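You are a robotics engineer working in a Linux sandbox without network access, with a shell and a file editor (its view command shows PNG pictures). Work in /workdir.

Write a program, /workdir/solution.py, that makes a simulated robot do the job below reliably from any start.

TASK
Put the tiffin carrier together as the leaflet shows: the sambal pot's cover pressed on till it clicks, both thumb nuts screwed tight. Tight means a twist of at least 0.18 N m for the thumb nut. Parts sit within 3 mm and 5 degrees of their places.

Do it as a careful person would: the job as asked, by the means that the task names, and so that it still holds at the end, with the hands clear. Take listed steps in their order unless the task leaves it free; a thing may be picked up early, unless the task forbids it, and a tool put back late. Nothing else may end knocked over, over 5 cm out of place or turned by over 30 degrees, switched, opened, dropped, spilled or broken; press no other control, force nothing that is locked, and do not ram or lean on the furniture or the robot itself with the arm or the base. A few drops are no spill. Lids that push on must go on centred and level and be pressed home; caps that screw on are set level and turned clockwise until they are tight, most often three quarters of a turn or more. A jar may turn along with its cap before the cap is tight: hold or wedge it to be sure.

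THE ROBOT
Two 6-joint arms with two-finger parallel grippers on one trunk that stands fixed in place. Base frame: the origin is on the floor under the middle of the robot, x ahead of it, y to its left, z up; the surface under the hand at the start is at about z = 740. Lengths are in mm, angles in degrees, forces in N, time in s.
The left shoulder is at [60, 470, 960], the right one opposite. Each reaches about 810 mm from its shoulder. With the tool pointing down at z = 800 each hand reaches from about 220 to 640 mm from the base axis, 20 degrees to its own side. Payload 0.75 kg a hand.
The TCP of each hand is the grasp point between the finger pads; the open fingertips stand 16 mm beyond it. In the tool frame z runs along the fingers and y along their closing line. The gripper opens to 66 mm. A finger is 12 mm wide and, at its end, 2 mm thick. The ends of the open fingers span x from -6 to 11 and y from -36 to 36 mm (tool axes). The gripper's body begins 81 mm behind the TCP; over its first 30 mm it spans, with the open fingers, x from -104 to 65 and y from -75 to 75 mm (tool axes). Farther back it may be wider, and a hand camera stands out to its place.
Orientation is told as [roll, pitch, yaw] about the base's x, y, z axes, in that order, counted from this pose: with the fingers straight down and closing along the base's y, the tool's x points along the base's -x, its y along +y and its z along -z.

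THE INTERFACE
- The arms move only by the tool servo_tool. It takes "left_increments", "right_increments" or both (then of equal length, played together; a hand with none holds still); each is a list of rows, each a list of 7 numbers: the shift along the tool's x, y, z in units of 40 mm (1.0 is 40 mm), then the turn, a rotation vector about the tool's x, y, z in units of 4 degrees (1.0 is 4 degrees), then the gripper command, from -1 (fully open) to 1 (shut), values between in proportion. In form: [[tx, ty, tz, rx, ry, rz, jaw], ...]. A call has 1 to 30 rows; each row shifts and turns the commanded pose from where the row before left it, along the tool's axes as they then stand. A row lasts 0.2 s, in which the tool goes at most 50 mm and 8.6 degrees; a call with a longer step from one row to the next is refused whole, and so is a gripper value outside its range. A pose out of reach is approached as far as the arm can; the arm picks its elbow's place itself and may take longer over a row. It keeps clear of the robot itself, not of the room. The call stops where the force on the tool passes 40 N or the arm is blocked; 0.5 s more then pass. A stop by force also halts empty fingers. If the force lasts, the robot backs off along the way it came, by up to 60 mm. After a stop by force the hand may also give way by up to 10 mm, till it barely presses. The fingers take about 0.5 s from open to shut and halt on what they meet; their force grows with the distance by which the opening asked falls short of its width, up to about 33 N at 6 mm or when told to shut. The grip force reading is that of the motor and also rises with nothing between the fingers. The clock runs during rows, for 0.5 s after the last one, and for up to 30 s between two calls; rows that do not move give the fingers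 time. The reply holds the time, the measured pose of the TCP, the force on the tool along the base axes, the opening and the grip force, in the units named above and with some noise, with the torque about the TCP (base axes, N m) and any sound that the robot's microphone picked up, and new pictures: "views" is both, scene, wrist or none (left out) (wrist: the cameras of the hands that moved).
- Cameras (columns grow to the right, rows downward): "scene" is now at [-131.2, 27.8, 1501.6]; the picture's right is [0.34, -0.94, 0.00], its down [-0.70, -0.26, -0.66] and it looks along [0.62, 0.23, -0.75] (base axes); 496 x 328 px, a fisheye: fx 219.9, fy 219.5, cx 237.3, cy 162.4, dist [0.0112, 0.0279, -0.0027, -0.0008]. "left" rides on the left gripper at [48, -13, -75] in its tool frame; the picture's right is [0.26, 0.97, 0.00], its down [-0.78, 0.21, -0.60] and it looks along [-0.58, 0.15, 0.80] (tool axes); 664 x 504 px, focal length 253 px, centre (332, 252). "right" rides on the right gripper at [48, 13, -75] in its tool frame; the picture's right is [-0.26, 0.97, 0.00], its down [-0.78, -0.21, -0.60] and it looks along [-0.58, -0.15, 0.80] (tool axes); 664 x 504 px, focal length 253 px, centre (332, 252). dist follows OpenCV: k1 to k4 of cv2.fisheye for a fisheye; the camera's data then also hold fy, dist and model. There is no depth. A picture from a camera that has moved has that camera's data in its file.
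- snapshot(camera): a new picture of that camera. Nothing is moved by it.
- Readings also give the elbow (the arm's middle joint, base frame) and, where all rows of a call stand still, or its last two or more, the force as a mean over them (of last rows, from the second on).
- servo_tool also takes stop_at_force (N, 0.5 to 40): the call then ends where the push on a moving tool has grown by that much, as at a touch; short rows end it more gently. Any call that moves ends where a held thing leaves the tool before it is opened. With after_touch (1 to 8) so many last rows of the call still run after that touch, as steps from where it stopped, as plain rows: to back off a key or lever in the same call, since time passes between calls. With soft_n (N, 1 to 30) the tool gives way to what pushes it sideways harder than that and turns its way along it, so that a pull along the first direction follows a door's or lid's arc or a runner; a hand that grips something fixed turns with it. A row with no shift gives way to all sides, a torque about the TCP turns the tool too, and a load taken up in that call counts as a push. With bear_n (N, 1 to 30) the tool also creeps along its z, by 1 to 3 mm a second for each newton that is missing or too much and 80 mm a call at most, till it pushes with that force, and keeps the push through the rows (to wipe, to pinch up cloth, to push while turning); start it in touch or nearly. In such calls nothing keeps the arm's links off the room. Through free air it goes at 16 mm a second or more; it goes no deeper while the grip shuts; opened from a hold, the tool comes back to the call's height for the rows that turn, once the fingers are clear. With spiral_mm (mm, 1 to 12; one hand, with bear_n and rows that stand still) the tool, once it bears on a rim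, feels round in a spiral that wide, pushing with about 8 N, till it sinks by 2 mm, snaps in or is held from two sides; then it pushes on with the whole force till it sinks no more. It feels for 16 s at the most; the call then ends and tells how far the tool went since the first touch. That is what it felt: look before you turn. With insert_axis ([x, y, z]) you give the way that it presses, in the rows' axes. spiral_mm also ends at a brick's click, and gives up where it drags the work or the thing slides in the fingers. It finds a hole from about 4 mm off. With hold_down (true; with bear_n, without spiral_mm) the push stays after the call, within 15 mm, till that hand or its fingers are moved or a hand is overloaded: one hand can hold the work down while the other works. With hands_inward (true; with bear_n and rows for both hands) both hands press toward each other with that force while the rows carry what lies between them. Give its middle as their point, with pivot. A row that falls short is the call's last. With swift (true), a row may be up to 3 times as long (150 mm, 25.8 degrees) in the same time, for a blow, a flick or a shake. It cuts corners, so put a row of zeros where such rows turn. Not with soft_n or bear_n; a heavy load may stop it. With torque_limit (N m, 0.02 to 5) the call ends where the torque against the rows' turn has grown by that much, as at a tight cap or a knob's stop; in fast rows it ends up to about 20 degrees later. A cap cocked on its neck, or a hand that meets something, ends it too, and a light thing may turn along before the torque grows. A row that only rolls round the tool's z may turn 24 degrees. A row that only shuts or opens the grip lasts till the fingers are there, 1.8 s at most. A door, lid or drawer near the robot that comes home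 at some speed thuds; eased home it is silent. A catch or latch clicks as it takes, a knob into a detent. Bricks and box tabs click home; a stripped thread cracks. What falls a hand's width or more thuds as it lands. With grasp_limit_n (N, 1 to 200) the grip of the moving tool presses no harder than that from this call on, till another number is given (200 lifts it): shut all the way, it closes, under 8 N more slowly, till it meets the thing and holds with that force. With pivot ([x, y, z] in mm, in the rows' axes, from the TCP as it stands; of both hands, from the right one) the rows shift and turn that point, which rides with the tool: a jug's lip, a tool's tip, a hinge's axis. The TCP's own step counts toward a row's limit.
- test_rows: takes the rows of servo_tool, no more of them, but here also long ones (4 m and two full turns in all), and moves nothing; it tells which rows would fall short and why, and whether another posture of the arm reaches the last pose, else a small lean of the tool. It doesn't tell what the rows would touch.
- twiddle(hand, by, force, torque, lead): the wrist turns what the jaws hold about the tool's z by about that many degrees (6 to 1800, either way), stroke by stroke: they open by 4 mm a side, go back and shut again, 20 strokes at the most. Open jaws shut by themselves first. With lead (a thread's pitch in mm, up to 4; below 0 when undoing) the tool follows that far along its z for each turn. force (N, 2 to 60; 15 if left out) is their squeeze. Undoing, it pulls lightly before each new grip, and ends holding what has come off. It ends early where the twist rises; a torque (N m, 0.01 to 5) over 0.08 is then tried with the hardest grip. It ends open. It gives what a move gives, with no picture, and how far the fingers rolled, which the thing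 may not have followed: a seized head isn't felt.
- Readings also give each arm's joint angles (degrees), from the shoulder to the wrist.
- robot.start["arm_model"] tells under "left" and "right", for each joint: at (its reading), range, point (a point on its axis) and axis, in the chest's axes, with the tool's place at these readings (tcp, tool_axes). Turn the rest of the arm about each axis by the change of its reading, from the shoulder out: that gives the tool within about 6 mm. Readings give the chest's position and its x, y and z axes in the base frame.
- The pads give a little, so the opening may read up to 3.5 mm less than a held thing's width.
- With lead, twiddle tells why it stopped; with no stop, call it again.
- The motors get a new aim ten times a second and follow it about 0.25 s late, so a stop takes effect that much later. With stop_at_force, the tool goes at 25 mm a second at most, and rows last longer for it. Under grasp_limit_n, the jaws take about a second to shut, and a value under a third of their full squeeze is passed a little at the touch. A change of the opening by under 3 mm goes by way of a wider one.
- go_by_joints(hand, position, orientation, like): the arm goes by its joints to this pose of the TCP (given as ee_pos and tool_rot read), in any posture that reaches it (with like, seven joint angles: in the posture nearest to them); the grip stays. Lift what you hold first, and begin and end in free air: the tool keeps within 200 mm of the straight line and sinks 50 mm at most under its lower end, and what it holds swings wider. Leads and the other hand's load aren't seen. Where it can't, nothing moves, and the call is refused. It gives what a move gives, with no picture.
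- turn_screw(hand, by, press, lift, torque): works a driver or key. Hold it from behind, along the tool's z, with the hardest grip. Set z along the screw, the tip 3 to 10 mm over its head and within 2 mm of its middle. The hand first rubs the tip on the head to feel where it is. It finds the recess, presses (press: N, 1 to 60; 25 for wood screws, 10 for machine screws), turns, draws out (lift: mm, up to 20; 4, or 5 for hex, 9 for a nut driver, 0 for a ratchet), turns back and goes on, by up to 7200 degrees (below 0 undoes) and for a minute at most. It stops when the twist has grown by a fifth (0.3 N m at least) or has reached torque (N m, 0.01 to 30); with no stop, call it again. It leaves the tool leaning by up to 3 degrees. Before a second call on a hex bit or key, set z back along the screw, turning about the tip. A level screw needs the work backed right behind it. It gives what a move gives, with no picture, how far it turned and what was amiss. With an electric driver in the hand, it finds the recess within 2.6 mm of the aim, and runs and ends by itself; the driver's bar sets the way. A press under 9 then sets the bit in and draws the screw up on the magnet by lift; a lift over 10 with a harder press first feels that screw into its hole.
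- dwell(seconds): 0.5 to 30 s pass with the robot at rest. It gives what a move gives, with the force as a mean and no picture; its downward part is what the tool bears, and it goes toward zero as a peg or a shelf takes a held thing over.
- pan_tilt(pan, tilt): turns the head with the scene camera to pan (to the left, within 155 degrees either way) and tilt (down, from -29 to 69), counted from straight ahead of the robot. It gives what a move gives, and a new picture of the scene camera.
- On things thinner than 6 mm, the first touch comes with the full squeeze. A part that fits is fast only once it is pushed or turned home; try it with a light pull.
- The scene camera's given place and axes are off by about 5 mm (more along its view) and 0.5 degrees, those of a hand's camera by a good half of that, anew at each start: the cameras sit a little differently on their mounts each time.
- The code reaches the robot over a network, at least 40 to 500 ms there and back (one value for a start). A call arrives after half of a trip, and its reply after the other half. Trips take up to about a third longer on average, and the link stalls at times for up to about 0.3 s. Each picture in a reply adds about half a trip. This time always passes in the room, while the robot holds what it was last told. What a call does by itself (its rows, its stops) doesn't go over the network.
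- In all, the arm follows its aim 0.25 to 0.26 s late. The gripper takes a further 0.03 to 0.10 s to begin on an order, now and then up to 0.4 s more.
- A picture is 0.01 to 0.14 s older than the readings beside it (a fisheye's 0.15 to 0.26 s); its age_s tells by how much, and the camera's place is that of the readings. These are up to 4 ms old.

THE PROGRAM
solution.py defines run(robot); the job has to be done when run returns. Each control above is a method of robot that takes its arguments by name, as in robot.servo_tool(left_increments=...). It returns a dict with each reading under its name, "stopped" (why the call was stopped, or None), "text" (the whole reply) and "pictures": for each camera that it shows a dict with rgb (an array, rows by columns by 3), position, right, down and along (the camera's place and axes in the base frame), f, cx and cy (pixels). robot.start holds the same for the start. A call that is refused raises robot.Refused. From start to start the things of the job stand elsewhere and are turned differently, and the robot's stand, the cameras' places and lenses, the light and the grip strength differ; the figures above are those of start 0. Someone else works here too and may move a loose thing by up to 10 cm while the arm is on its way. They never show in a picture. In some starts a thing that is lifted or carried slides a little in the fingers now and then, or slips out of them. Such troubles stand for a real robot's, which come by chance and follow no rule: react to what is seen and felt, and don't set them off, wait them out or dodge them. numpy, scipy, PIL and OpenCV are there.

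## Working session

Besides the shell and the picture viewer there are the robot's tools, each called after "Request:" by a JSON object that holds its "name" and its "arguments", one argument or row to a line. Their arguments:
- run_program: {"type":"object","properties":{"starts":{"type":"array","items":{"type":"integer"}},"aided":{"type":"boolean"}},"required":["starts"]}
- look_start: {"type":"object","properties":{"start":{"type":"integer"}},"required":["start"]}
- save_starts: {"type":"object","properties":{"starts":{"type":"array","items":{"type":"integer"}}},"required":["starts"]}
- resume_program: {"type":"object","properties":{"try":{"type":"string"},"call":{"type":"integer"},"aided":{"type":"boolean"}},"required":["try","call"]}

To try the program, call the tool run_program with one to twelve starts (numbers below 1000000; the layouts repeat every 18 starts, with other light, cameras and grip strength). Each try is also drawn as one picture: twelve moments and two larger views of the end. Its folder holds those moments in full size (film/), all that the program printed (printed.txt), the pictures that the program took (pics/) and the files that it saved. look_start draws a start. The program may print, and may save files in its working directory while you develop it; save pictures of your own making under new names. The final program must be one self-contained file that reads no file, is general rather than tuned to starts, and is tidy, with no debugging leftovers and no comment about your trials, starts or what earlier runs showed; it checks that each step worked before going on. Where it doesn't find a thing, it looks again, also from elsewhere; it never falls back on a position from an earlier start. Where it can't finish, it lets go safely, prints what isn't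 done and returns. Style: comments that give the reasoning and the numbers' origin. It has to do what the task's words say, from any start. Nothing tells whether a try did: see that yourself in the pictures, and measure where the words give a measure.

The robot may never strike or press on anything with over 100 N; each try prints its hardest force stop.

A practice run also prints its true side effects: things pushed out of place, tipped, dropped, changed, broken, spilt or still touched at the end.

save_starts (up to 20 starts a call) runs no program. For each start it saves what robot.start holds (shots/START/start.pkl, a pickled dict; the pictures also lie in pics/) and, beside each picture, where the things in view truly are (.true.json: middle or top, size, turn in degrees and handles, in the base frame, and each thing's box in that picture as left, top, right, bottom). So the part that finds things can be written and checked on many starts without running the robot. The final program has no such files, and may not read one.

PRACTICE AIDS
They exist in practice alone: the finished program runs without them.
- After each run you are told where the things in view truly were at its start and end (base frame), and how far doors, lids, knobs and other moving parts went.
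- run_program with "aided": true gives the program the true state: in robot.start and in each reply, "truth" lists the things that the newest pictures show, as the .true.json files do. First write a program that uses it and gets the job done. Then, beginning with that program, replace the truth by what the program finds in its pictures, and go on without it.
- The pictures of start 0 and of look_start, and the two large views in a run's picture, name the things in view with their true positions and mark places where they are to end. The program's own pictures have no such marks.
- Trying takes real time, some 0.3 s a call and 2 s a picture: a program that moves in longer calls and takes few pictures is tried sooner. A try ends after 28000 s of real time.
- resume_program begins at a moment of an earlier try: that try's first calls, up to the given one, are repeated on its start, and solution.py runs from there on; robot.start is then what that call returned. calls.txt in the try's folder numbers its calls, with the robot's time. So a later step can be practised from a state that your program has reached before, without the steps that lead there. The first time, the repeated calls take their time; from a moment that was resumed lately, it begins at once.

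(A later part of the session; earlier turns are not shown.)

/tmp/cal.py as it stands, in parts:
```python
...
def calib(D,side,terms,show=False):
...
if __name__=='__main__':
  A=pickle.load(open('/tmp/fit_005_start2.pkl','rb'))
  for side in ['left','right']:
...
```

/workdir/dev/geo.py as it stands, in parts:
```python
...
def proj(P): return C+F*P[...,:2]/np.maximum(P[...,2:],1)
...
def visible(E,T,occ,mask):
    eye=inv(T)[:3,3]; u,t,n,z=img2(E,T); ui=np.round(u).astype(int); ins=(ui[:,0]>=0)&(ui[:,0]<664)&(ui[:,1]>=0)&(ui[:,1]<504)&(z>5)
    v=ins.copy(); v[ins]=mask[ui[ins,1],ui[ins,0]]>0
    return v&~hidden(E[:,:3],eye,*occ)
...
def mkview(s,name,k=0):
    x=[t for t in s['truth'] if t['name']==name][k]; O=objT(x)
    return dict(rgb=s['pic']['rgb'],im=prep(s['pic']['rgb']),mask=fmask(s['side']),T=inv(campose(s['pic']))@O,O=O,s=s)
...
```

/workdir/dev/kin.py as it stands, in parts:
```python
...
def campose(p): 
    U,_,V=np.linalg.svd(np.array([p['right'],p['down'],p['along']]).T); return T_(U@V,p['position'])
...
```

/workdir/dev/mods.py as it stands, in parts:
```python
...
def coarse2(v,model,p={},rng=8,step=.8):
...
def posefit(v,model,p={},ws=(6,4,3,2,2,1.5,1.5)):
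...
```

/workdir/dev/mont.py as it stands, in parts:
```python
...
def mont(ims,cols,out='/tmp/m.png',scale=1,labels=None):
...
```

```bash
cd /workdir; cat > /tmp/t.py <<'E'
import sys; sys.path.insert(0,'/workdir/dev')
from mods import *
S=pickle.load(open(f'runs/005_start2/log.pkl','rb'))['shots']
G=[s for s in S if s['kind']=='grip']
ims=[(255*(s['pic']['rgb'][::-1,::-1]/255.)**.5).astype(np.uint8) for s in G]
G=[s for s in S if s['kind']=='self']; ims+=[(255*(s['pic']['rgb']/255.)**.5).astype(np.uint8) for s in G[:2]]
S=pickle.load(open(f'runs/005_start13/log.pkl','rb'))['shots']
A=pickle.load(open('/tmp/fit_005_start13.pkl','rb'))
print([(a['i'],round(a['inl'],2)) for a in A if a['kind']=='rand'])
a=min(A,key=lambda a:a['inl']); ims.append(S[a['i']]['pic']['rgb']); print(a['i'],a['err'])
mont(ims,3)
E
python3 /tmp/t.py
```

```text
[(0, np.float64(0.66)), (1, np.float64(0.78)), (2, np.float64(0.74)), (3, np.float64(0.81)), (4, np.float64(0.8)), (5, np.float64(0.73)), (6, np.float64(0.75)), (7, np.float64(0.85)), (8, np.float64(0.48)), (9, np.float64(0.81)), (10, np.float64(0.48)), (11, np.float64(0.86)), (12, np.float64(0.85)), (13, np.float64(0.54)), (14, np.float64(0.89)), (15, np.float64(0.78)), (16, np.float64(0.84)), (17, np.float64(0.77)), (18, np.float64(0.72)), (19, np.float64(0.77)), (20, np.float64(0.82)), (21, np.float64(0.55)), (22, np.float64(0.86)), (23, np.float64(0.81)), (24, np.float64(0.48)), (61, np.float64(0.88)), (62, np.float64(0.53)), (63, np.float64(0.55)), (64, np.float64(0.89)), (65, np.float64(0.87)), (66, np.float64(0.89)), (67, np.float64(0.89)), (68, np.float64(0.93)), (69, np.float64(0.82)), (70, np.float64(0.95)), (71, np.float64(0.94)), (72, np.float64(0.94)), (73, np.float64(0.95)), (74, np.float64(0.95)), (75, np.float64(0.93)),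 (76, np.float64(0.93)), (77, np.float64(0.97)), (78, np.float64(0.93))]
59 [-3.25  5.46  8.79 -0.49  1.05 -1.53]
```

View /tmp/m.png

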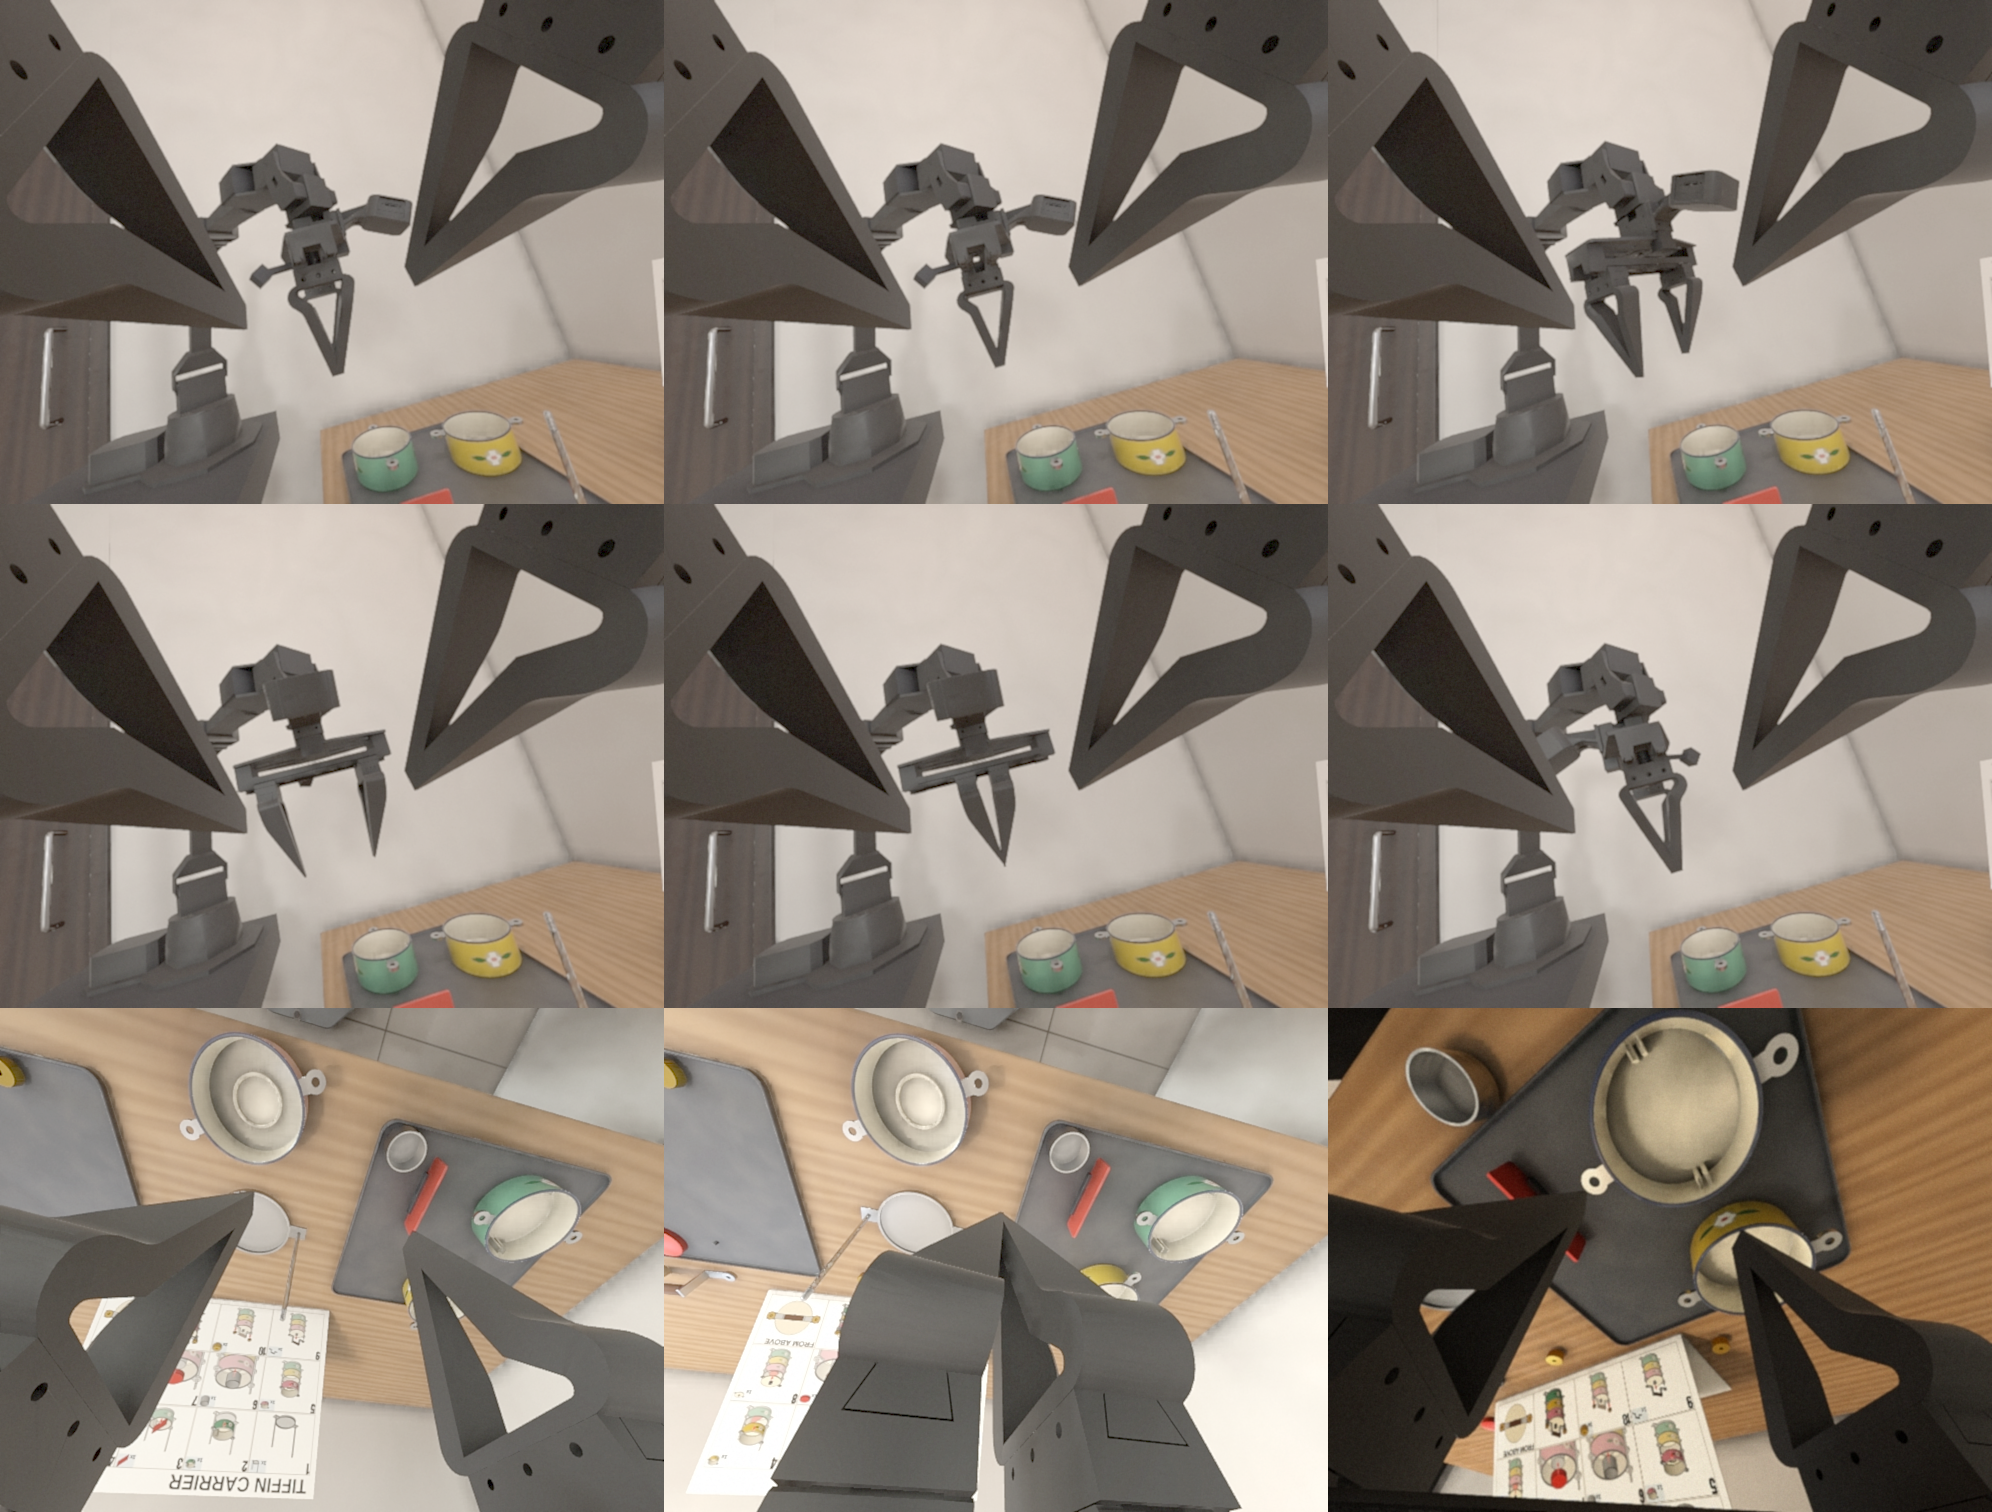

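```bash
cd /workdir; cp /tmp/cal.py dev/cal.py; cat > /tmp/t.py <<'E'
import sys; sys.path.insert(0,'/workdir/dev')
from cal import *
A=pickle.load(open('/tmp/fit_005_start2.pkl','rb')); X={}
for side in ['left','right']:
    X[side]=calib([d for d in A if d['side']==side and d['kind']=='rand' and d['inl']>.7],side,[])
pickle.dump(X,open('/tmp/X2.pkl','wb'))
S=pickle.load(open(f'runs/005_start2/log.pkl','rb'))['shots']
def true(side,T): return fk(side,ik(side,T)+X[side][:6])
def cam(s): return true(s['side'],s['T'])@inv(s['T'])@campose(s['pic'])@se3(X[s['side']][6:12])
G=[s for s in S if s['kind']=='grip']; ims=[]
for g,ax,off in [(0,0,-33),(0,0,-75),(0,0,0),(3,1,-10),(4,1,-10),(3,1,-30)]:
    s=G[g]; T=inv(cam(s))@true('left',s['other'])
    a,z=np.meshgrid(np.arange(-115,100,1/3),np.arange(-240,30,1/3)); P=np.zeros(a.shape+(3,)); P[...,ax]=a; P[...,1-ax]=off; P[...,2]=z
    u=proj(tf(T,P)).astype(np.float32); im=cv2.remap((255*(s['pic']['rgb']/255.)**.45).astype(np.uint8),u[...,0],u[...,1],cv2.INTER_CUBIC)
    for v in range(-100,100,20): im[::3,(v+115)*3]=(255,0,0); cv2.putText(im,str(v),((v+115)*3-10,805),0,.4,(0,0,255))
    for v in range(-220,30,20): im[(v+240)*3,::3]=(255,0,0); cv2.putText(im,str(v),(0,(v+240)*3),0,.4,(0,0,255))
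    ims.append(im)
mont(ims,3)
E
python3 /tmp/t.py
```

```text
left [] cost 94 n 25 rms [0.19 0.17 0.21 0.13 0.12 0.06]
   dq [-1.1   0.11  0.05  2.3  -1.22  0.85] cam [-0.23 -1.84 -4.91] [-0.4  -0.    0.01]
right [] cost 76 n 17 rms [0.32 0.21 0.39 0.35 0.15 0.08]
   dq [ 0.7   0.26 -0.09 -2.4  -0.17  0.23] cam [-0.75 -0.45  1.91] [-0.05  0.04  0.03]
```

View /tmp/m.png

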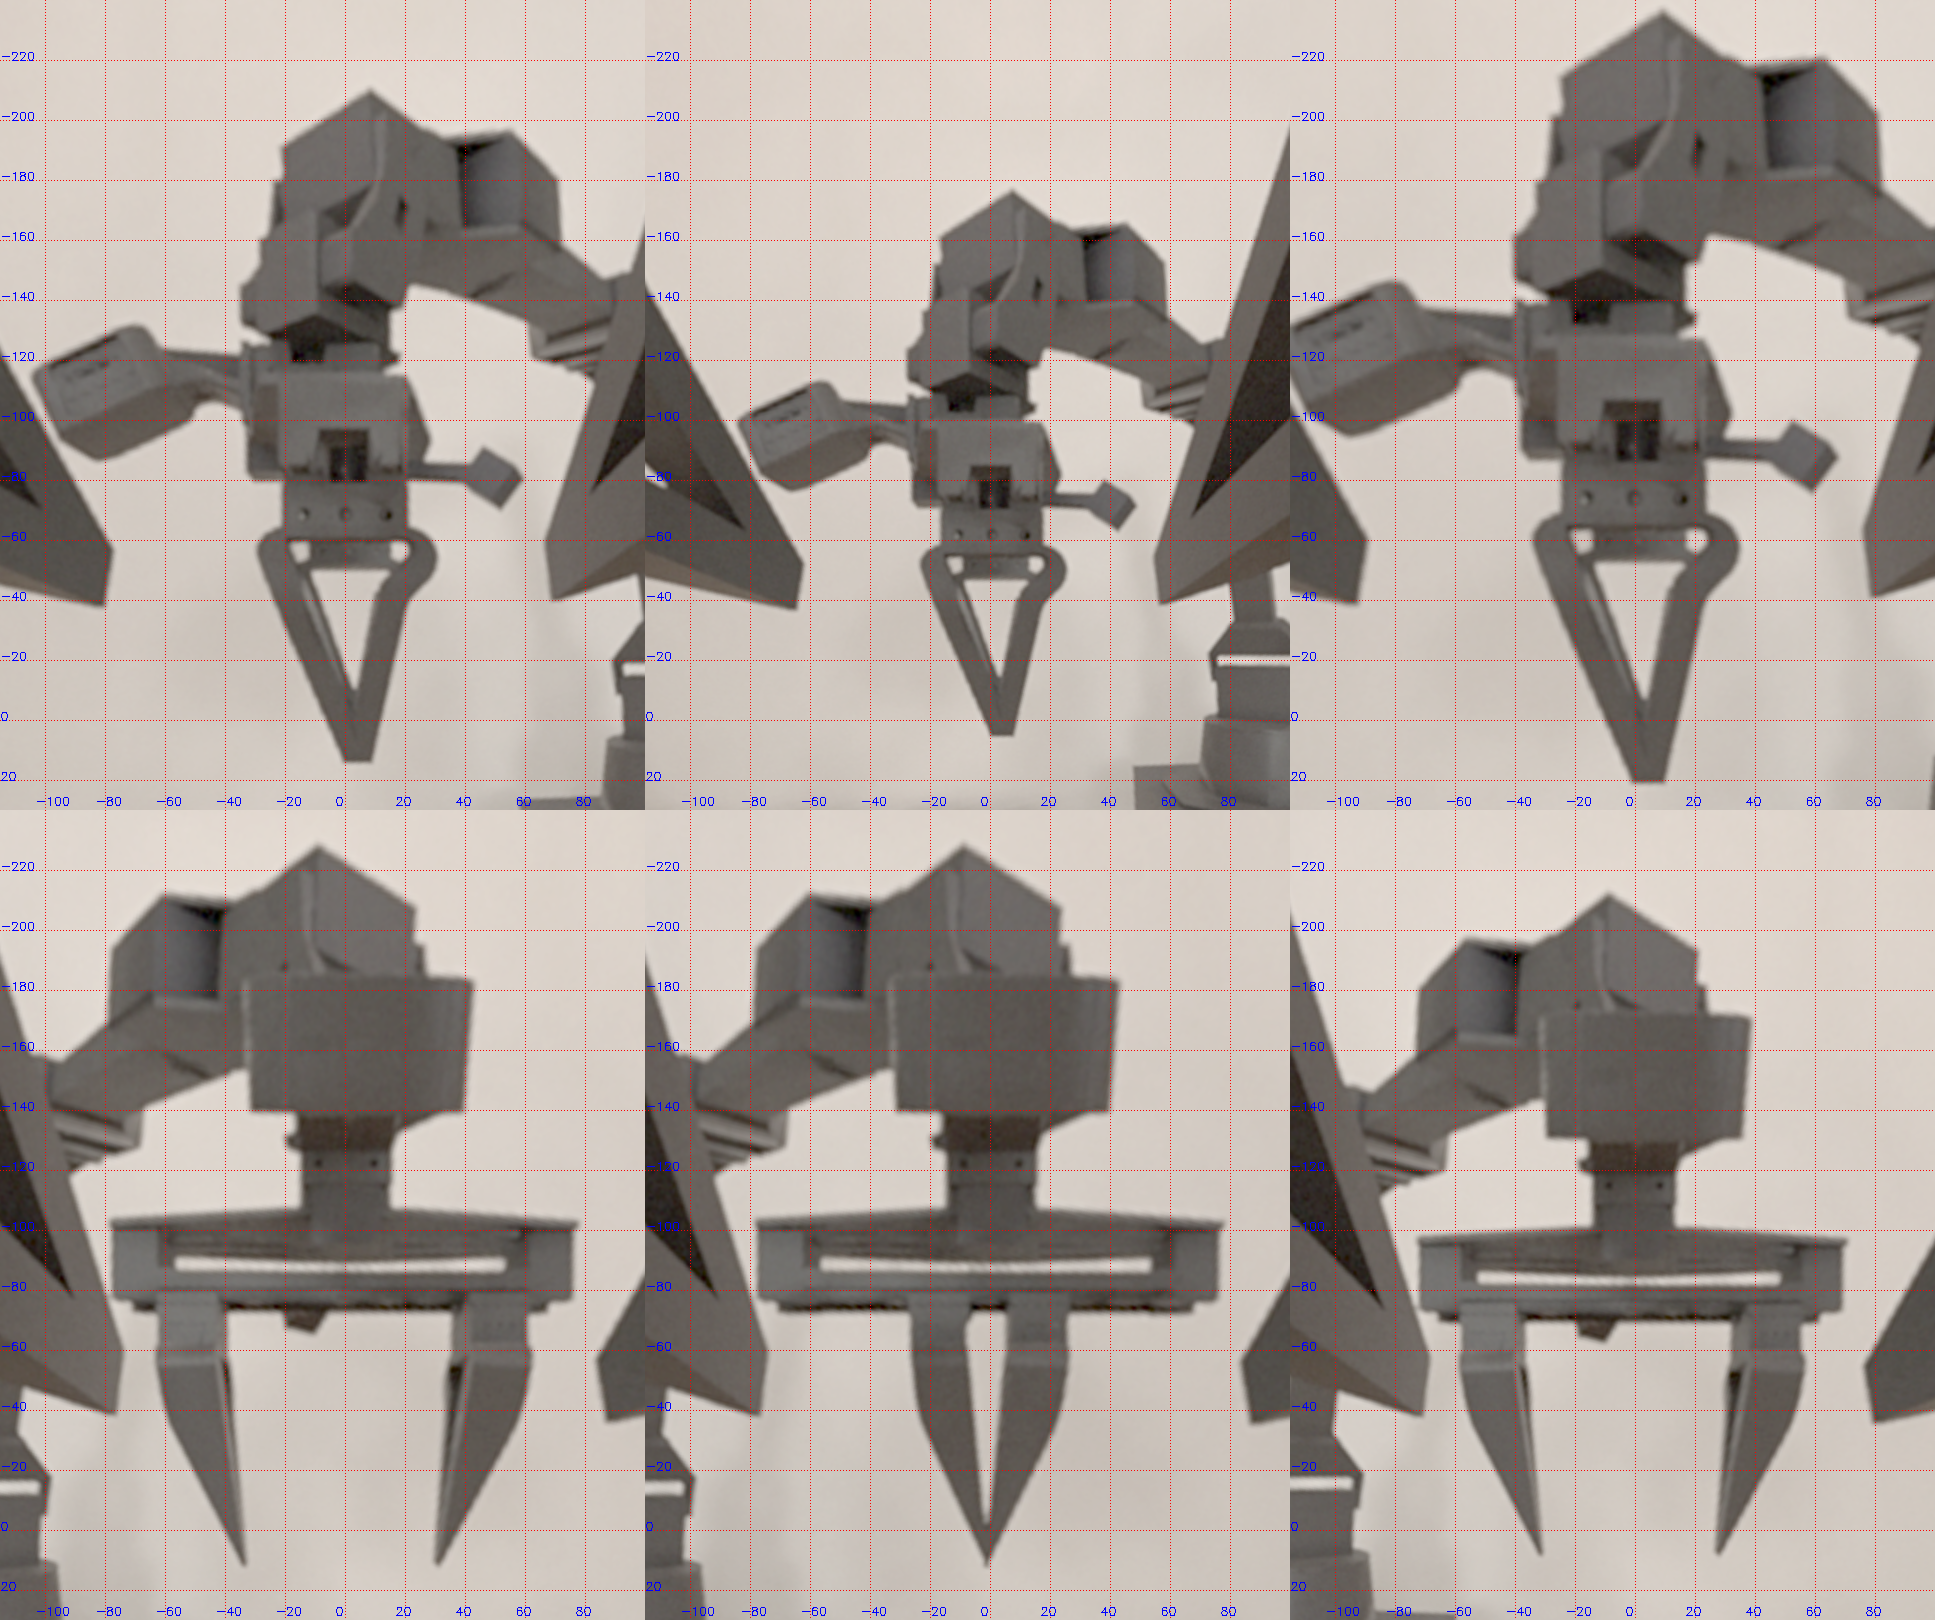

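```bash
cd /workdir; cat > /tmp/c4.py <<'E'
import sys; sys.path.insert(0,'/workdir/dev')
from cal import *
def calibrate(run,its=2):
    S=pickle.load(open(f'runs/{run}/log.pkl','rb'))['shots']; X={'left':np.zeros(60),'right':np.zeros(60)}
    S=[s for s in S if s.get('kind','rand') in('rand',)]
    def cam(s): return fk(s['side'],ik(s['side'],s['T'])+X[s['side']][:6])@inv(s['T'])@campose(s['pic'])@se3(X[s['side']][6:12])
    for it in range(its):
        D=[]
        for i,s in enumerate(S):
            for name in ['green tiffin tier','yellow tiffin tier','pink tiffin tier','tiffin lid']:
                if name not in [t['name'] for t in s['truth']]: continue
                if it==0 and name!=s['name']: continue
                v=mkview(s,name); m=lid if 'lid' in name else tier; v['T']=inv(cam(s))@v['O']
                E,occ=m({},inv(v['T'])[:3,3]); vis=visible(E,v['T'],occ,v['mask'])
                if vis.mean()<.45 or np.linalg.norm(v['T'][:3,3])>330: continue
                coarse2(v,m,rng=8 if it==0 else 1.2,step=.8 if it==0 else .3) if it==0 else None; posefit(v,m,ws=(6,4,3,2,2,1.5,1.5)[it*1:])
                if v['inl']>.72: D.append(dict(i=i,side=s['side'],name=name,Tco=v['T'],H=v['H'],O=v['O'],T=s['T'],cmd=s['cmd'],cam=campose(s['pic'])))
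        for side in X: X[side]=calib([d for d in D if d['side']==side],side,[])
    for s in S: s['C']=cam(s)
    pickle.dump(S,open(f'/tmp/S_{run}.pkl','wb'))
for r in sys.argv[1:]: calibrate(r)
E
python3 /tmp/c4.py 004_start4 005_start13 & python3 /tmp/c4.py 005_start2; wait
```

```text
left [] cost 92 n 24 rms [0.2  0.17 0.2  0.13 0.12 0.06]
   dq [-1.12  0.15  0.04  2.32 -1.2   0.9 ] cam [-0.26 -1.58 -5.17] [-0.38 -0.    0.02]
right [] cost 76 n 17 rms [0.32 0.21 0.39 0.35 0.15 0.08]
   dq [ 0.7   0.26 -0.09 -2.4  -0.17  0.23] cam [-0.75 -0.45  1.91] [-0.05  0.04  0.03]
left [] cost 103 n 29 rms [0.2  0.16 0.21 0.1  0.13 0.07]
   dq [-1.11  0.11  0.07  2.3  -1.21  0.87] cam [-0.16 -1.7  -5.09] [-0.4  -0.01  0.01]
right [] cost 77 n 18 rms [0.32 0.21 0.38 0.34 0.14 0.08]
   dq [ 0.69  0.25 -0.08 -2.4  -0.18  0.21] cam [-0.77 -0.43  1.91] [-0.05  0.04  0.03]
left [] cost 25 n 6 rms [0.19 0.15 0.12 0.05 0.05 0.12]
   dq [ 1.7   0.1  -0.33 -4.08  1.08  1.07] cam [ 2.34 -1.18  3.77] [-0.08 -0.06 -0.07]
right [] cost 6 n 3 rms [0.03 0.04 0.12 0.07 0.04 0.03]
   dq [-0.26  0.12 -0.19  0.6   0.04 -1.45] cam [-2.35  2.67  1.18] [-0.18  0.12  0.1 ]
left [] cost 29 n 9 rms [0.11 0.07 0.14 0.08 0.07 0.11]
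   dq [ 1.71  0.08 -0.31 -4.07  1.1   1.01] cam [ 2.13 -1.2   3.65] [-0.06 -0.   -0.02]
right [] cost 11 n 5 rms [0.08 0.06 0.14 0.13 0.11 0.09]
   dq [-0.25 -0.04 -0.02  0.61 -0.07 -1.17] cam [-2.16  2.21  1.3 ] [-0.27  0.06  0.07]
left [] cost 82 n 17 rms [0.18 0.27 0.28 0.27 0.21 0.09]
   dq [ 0.19  0.19 -0.28 -0.12  0.49  1.64] cam [-1.41 -1.17 -5.86] [0.06 0.11 0.16]
right [] cost 99 n 16 rms [0.29 0.46 0.28 0.26 0.23 0.14]
   dq [ 0.04 -0.48  0.52  1.25 -0.89  4.38] cam [-1.47 -0.33 -1.65] [-0.08 -0.26 -0.05]
left [] cost 131 n 28 rms [0.2  0.24 0.3  0.22 0.21 0.12]
   dq [ 0.2   0.19 -0.24 -0.15  0.5   1.65] cam [-1.18 -0.95 -6.12] [0.06 0.07 0.15]
right [] cost 98 n 23 rms [0.19 0.21 0.22 0.32 0.22 0.11]
   dq [ 0.08  0.05 -0.11  1.19 -0.59  4.27] cam [-1.22  0.27 -2.52] [-0.1  -0.33 -0.14]
```

```bash
cd /workdir; ls; ls dev runs; cat dev/base.py dev/kin.py dev/mont.py
```

```text
dev
pics
runs
shots
solution.py
start0
tl.py
dev:
__pycache__
base.py
cal.py
geo.py
kin.py
mods.py
mont.py

runs:
002_start5
003_start4
004_start4
005_start13
005_start2
import numpy as np, cv2, pickle, time, os, sys
from scipy.spatial.transform import Rotation as Rot
np.set_printoptions(precision=2, suppress=True, linewidth=160)
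R0=np.diag([-1.,1.,-1.])
def rpy2R(rpy): return Rot.from_euler('xyz',rpy,degrees=True).as_matrix()@R0
def R2rpy(R): return Rot.from_matrix(R@R0.T).as_euler('xyz',degrees=True)
def rz(a): return Rot.from_euler('z',a,degrees=True).as_matrix()
def ry(a): return Rot.from_euler('y',a,degrees=True).as_matrix()
def rx(a): return Rot.from_euler('x',a,degrees=True).as_matrix()
class Arm:
    def __init__(s,robot,side):
        s.robot=robot; s.side=side; s.last=robot.start; s.jaw=-1
    @property
    def p(s): return np.array(s.last[s.side+'_ee_pos'],float)
    @property
    def R(s): return rpy2R(s.last[s.side+'_tool_rot'])
    def rows(s,p0,Ra,p1,Rb,step=30,turn=7):
        rv=Rot.from_matrix(Ra.T@Rb).as_rotvec(degrees=True)
        n=int(max(1,np.ceil(np.linalg.norm(p1-p0)/step),np.ceil(np.linalg.norm(rv)/turn)))
        out=[];R=Ra
        for i in range(n):
            out.append([*(R.T@(p1-p0)/n/40),*(rv/n/4),s.jaw])
            R=R@Rot.from_rotvec(rv/n,degrees=True).as_matrix()
        return [[float(v) for v in r] for r in out]
    def send(s,rows,**k):
        while rows:
            s.last=s.robot.servo_tool(**{s.side+'_increments':rows[:30]},**k); rows=rows[30:]
            if s.last['stopped']: print('STOP',s.last['stopped']); break
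        return s.last
    def go(s,p,R,step=30,**k):
        s.send(s.rows(s.p,s.R,np.array(p,float),R,step),**k)
        print('go',s.side,np.array(p),R2rpy(R),'->',s.p,R2rpy(s.R),s.last[s.side+'_wrist_force'],s.last['t'])
    def snap(s):
        r=s.robot.snapshot(camera=s.side); return r
from base import *
def T_(R,p):
    T=np.eye(4); T[:3,:3]=R; T[:3,3]=p; return T
def inv(T): return T_(T[:3,:3].T,-T[:3,:3].T@T[:3,3])
SH={'left':np.array([60,470,960.]),'right':np.array([60,-470,960.])}
TOOL=np.array([[0,0,1.],[0,1,0],[-1,0,0]])
UP=np.hypot(59.55,300); UPA=np.degrees(np.arctan2(59.55,300)); FORE=300.; HAND=199.74
LIM=np.array([[-175,175],[-104,70],[-88,88],[-175,175],[-105,126],[-175,175.]])
def fk(side,q,full=False):
    R1=rz(q[0]); R2=R1@ry(q[1]); e=SH[side]+R2@[59.55,0,300]; R3=R2@ry(q[2]); w=e+R3@[FORE,0,0]
    R4=R3@rx(q[3]); R5=R4@ry(q[4]); R6=R5@rx(q[5]); T=T_(R6@TOOL,w+R6@[HAND,0,0])
    if full: return T,np.array([SH[side],SH[side],e,w,w,w]),np.array([[0,0,1],R1[:,1],R1[:,1],R3[:,0],R4[:,1],R5[:,0]])
    return T
def ik(side,T):
    w=T[:3,3]-HAND*T[:3,2]-SH[side]; q1=np.degrees(np.arctan2(w[1],w[0])); r=np.hypot(w[0],w[1]); d=np.hypot(r,w[2])
    if d>UP+FORE-0.01: return None
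    a=np.degrees(np.arccos((UP**2+d*d-FORE**2)/(2*UP*d))); el=np.degrees(np.arctan2(w[2],r))
    q2=90-el-a-UPA; g=np.degrees(np.arccos((UP**2+FORE**2-d*d)/(2*UP*FORE))); q3=90+UPA-g
    M=(rz(q1)@ry(q2+q3)).T@T[:3,:3]@TOOL.T
    q4,q5,q6=Rot.from_matrix(M).as_euler('XYX',degrees=True)
    return np.array([q1,q2,q3,q4,q5,q6])
def ok(q,m=2): return q is not None and np.all(q>LIM[:,0]+m) and np.all(q<LIM[:,1]-m)
def pose(r,side): return T_(rpy2R(r[side+'_tool_rot']),r[side+'_ee_pos'])
def campose(p): 
    U,_,V=np.linalg.svd(np.array([p['right'],p['down'],p['along']]).T); return T_(U@V,p['position'])
class Hand:
    def __init__(s,robot,side):
        s.robot=robot; s.side=side; s.last=robot.start; s.jaw=-1; s.cmd=s.T.copy(); s.log=[]
        s.cam=inv(s.T)@campose(robot.start['pictures'][side]) if side in robot.start['pictures'] else None
    @property
    def T(s): return pose(s.last,s.side)
    def rows(s,A,B,step=30,turn=7):
        rv=Rot.from_matrix(A[:3,:3].T@B[:3,:3]).as_rotvec(degrees=True); d=B[:3,3]-A[:3,3]
        n=int(max(1,np.ceil(np.linalg.norm(d)/step),np.ceil(np.linalg.norm(rv)/turn)))
        out=[];R=A[:3,:3]
        for i in range(n):
            out.append([*(R.T@d/n/40),*(rv/n/4),s.jaw]); R=R@Rot.from_rotvec(rv/n,degrees=True).as_matrix()
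        return [[float(v) for v in r] for r in out]
    def send(s,rows,**k):
        while rows:
            s.last=s.robot.servo_tool(**{s.side+'_increments':rows[:30]},**k); rows=rows[30:]
            if s.last['stopped']: print('STOP',s.last['stopped']); break
        s.log.append((s.cmd.copy(),{k:v for k,v in s.last.items() if k!='pictures'}))
        return s.last
    def go(s,*Ts,step=30,wait=0,**k):
        rows=[]
        for T in Ts: rows+=s.rows(s.cmd,T,step); s.cmd=T.copy()
        return s.send(rows+[[0,0,0,0,0,0,s.jaw]]*wait,**k)
    def goq(s,q,wait=0):
        q0=ik(s.side,s.cmd); n=int(np.ceil(np.abs(q-q0).max()/5))
        return s.go(*[fk(s.side,q0+(q-q0)*i/n) for i in range(1,n+1)],step=45,wait=wait)
    def snap(s):
        r=s.robot.snapshot(camera=s.side); return r
import sys,pickle,numpy as np,cv2
def mont(ims,cols,out='/tmp/m.png',scale=1,labels=None):
    ims=[cv2.resize(np.ascontiguousarray(i),None,fx=scale,fy=scale,interpolation=cv2.INTER_CUBIC if scale>1 else cv2.INTER_AREA) for i in ims]
    h=max(i.shape[0] for i in ims);w=max(i.shape[1] for i in ims); rows=-(-len(ims)//cols)
    W=np.zeros((rows*h,cols*w,3),np.uint8)
    for k,i in enumerate(ims):
        if i.ndim==2: i=np.dstack([i]*3)
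        i=i.copy()
        if labels is not None: cv2.putText(i,str(labels[k]),(4,16),0,.55,(0,255,255),1,cv2.LINE_AA)
        W[k//cols*h:k//cols*h+i.shape[0],k%cols*w:k%cols*w+i.shape[1]]=i
    cv2.imwrite(out,W[...,::-1])
```

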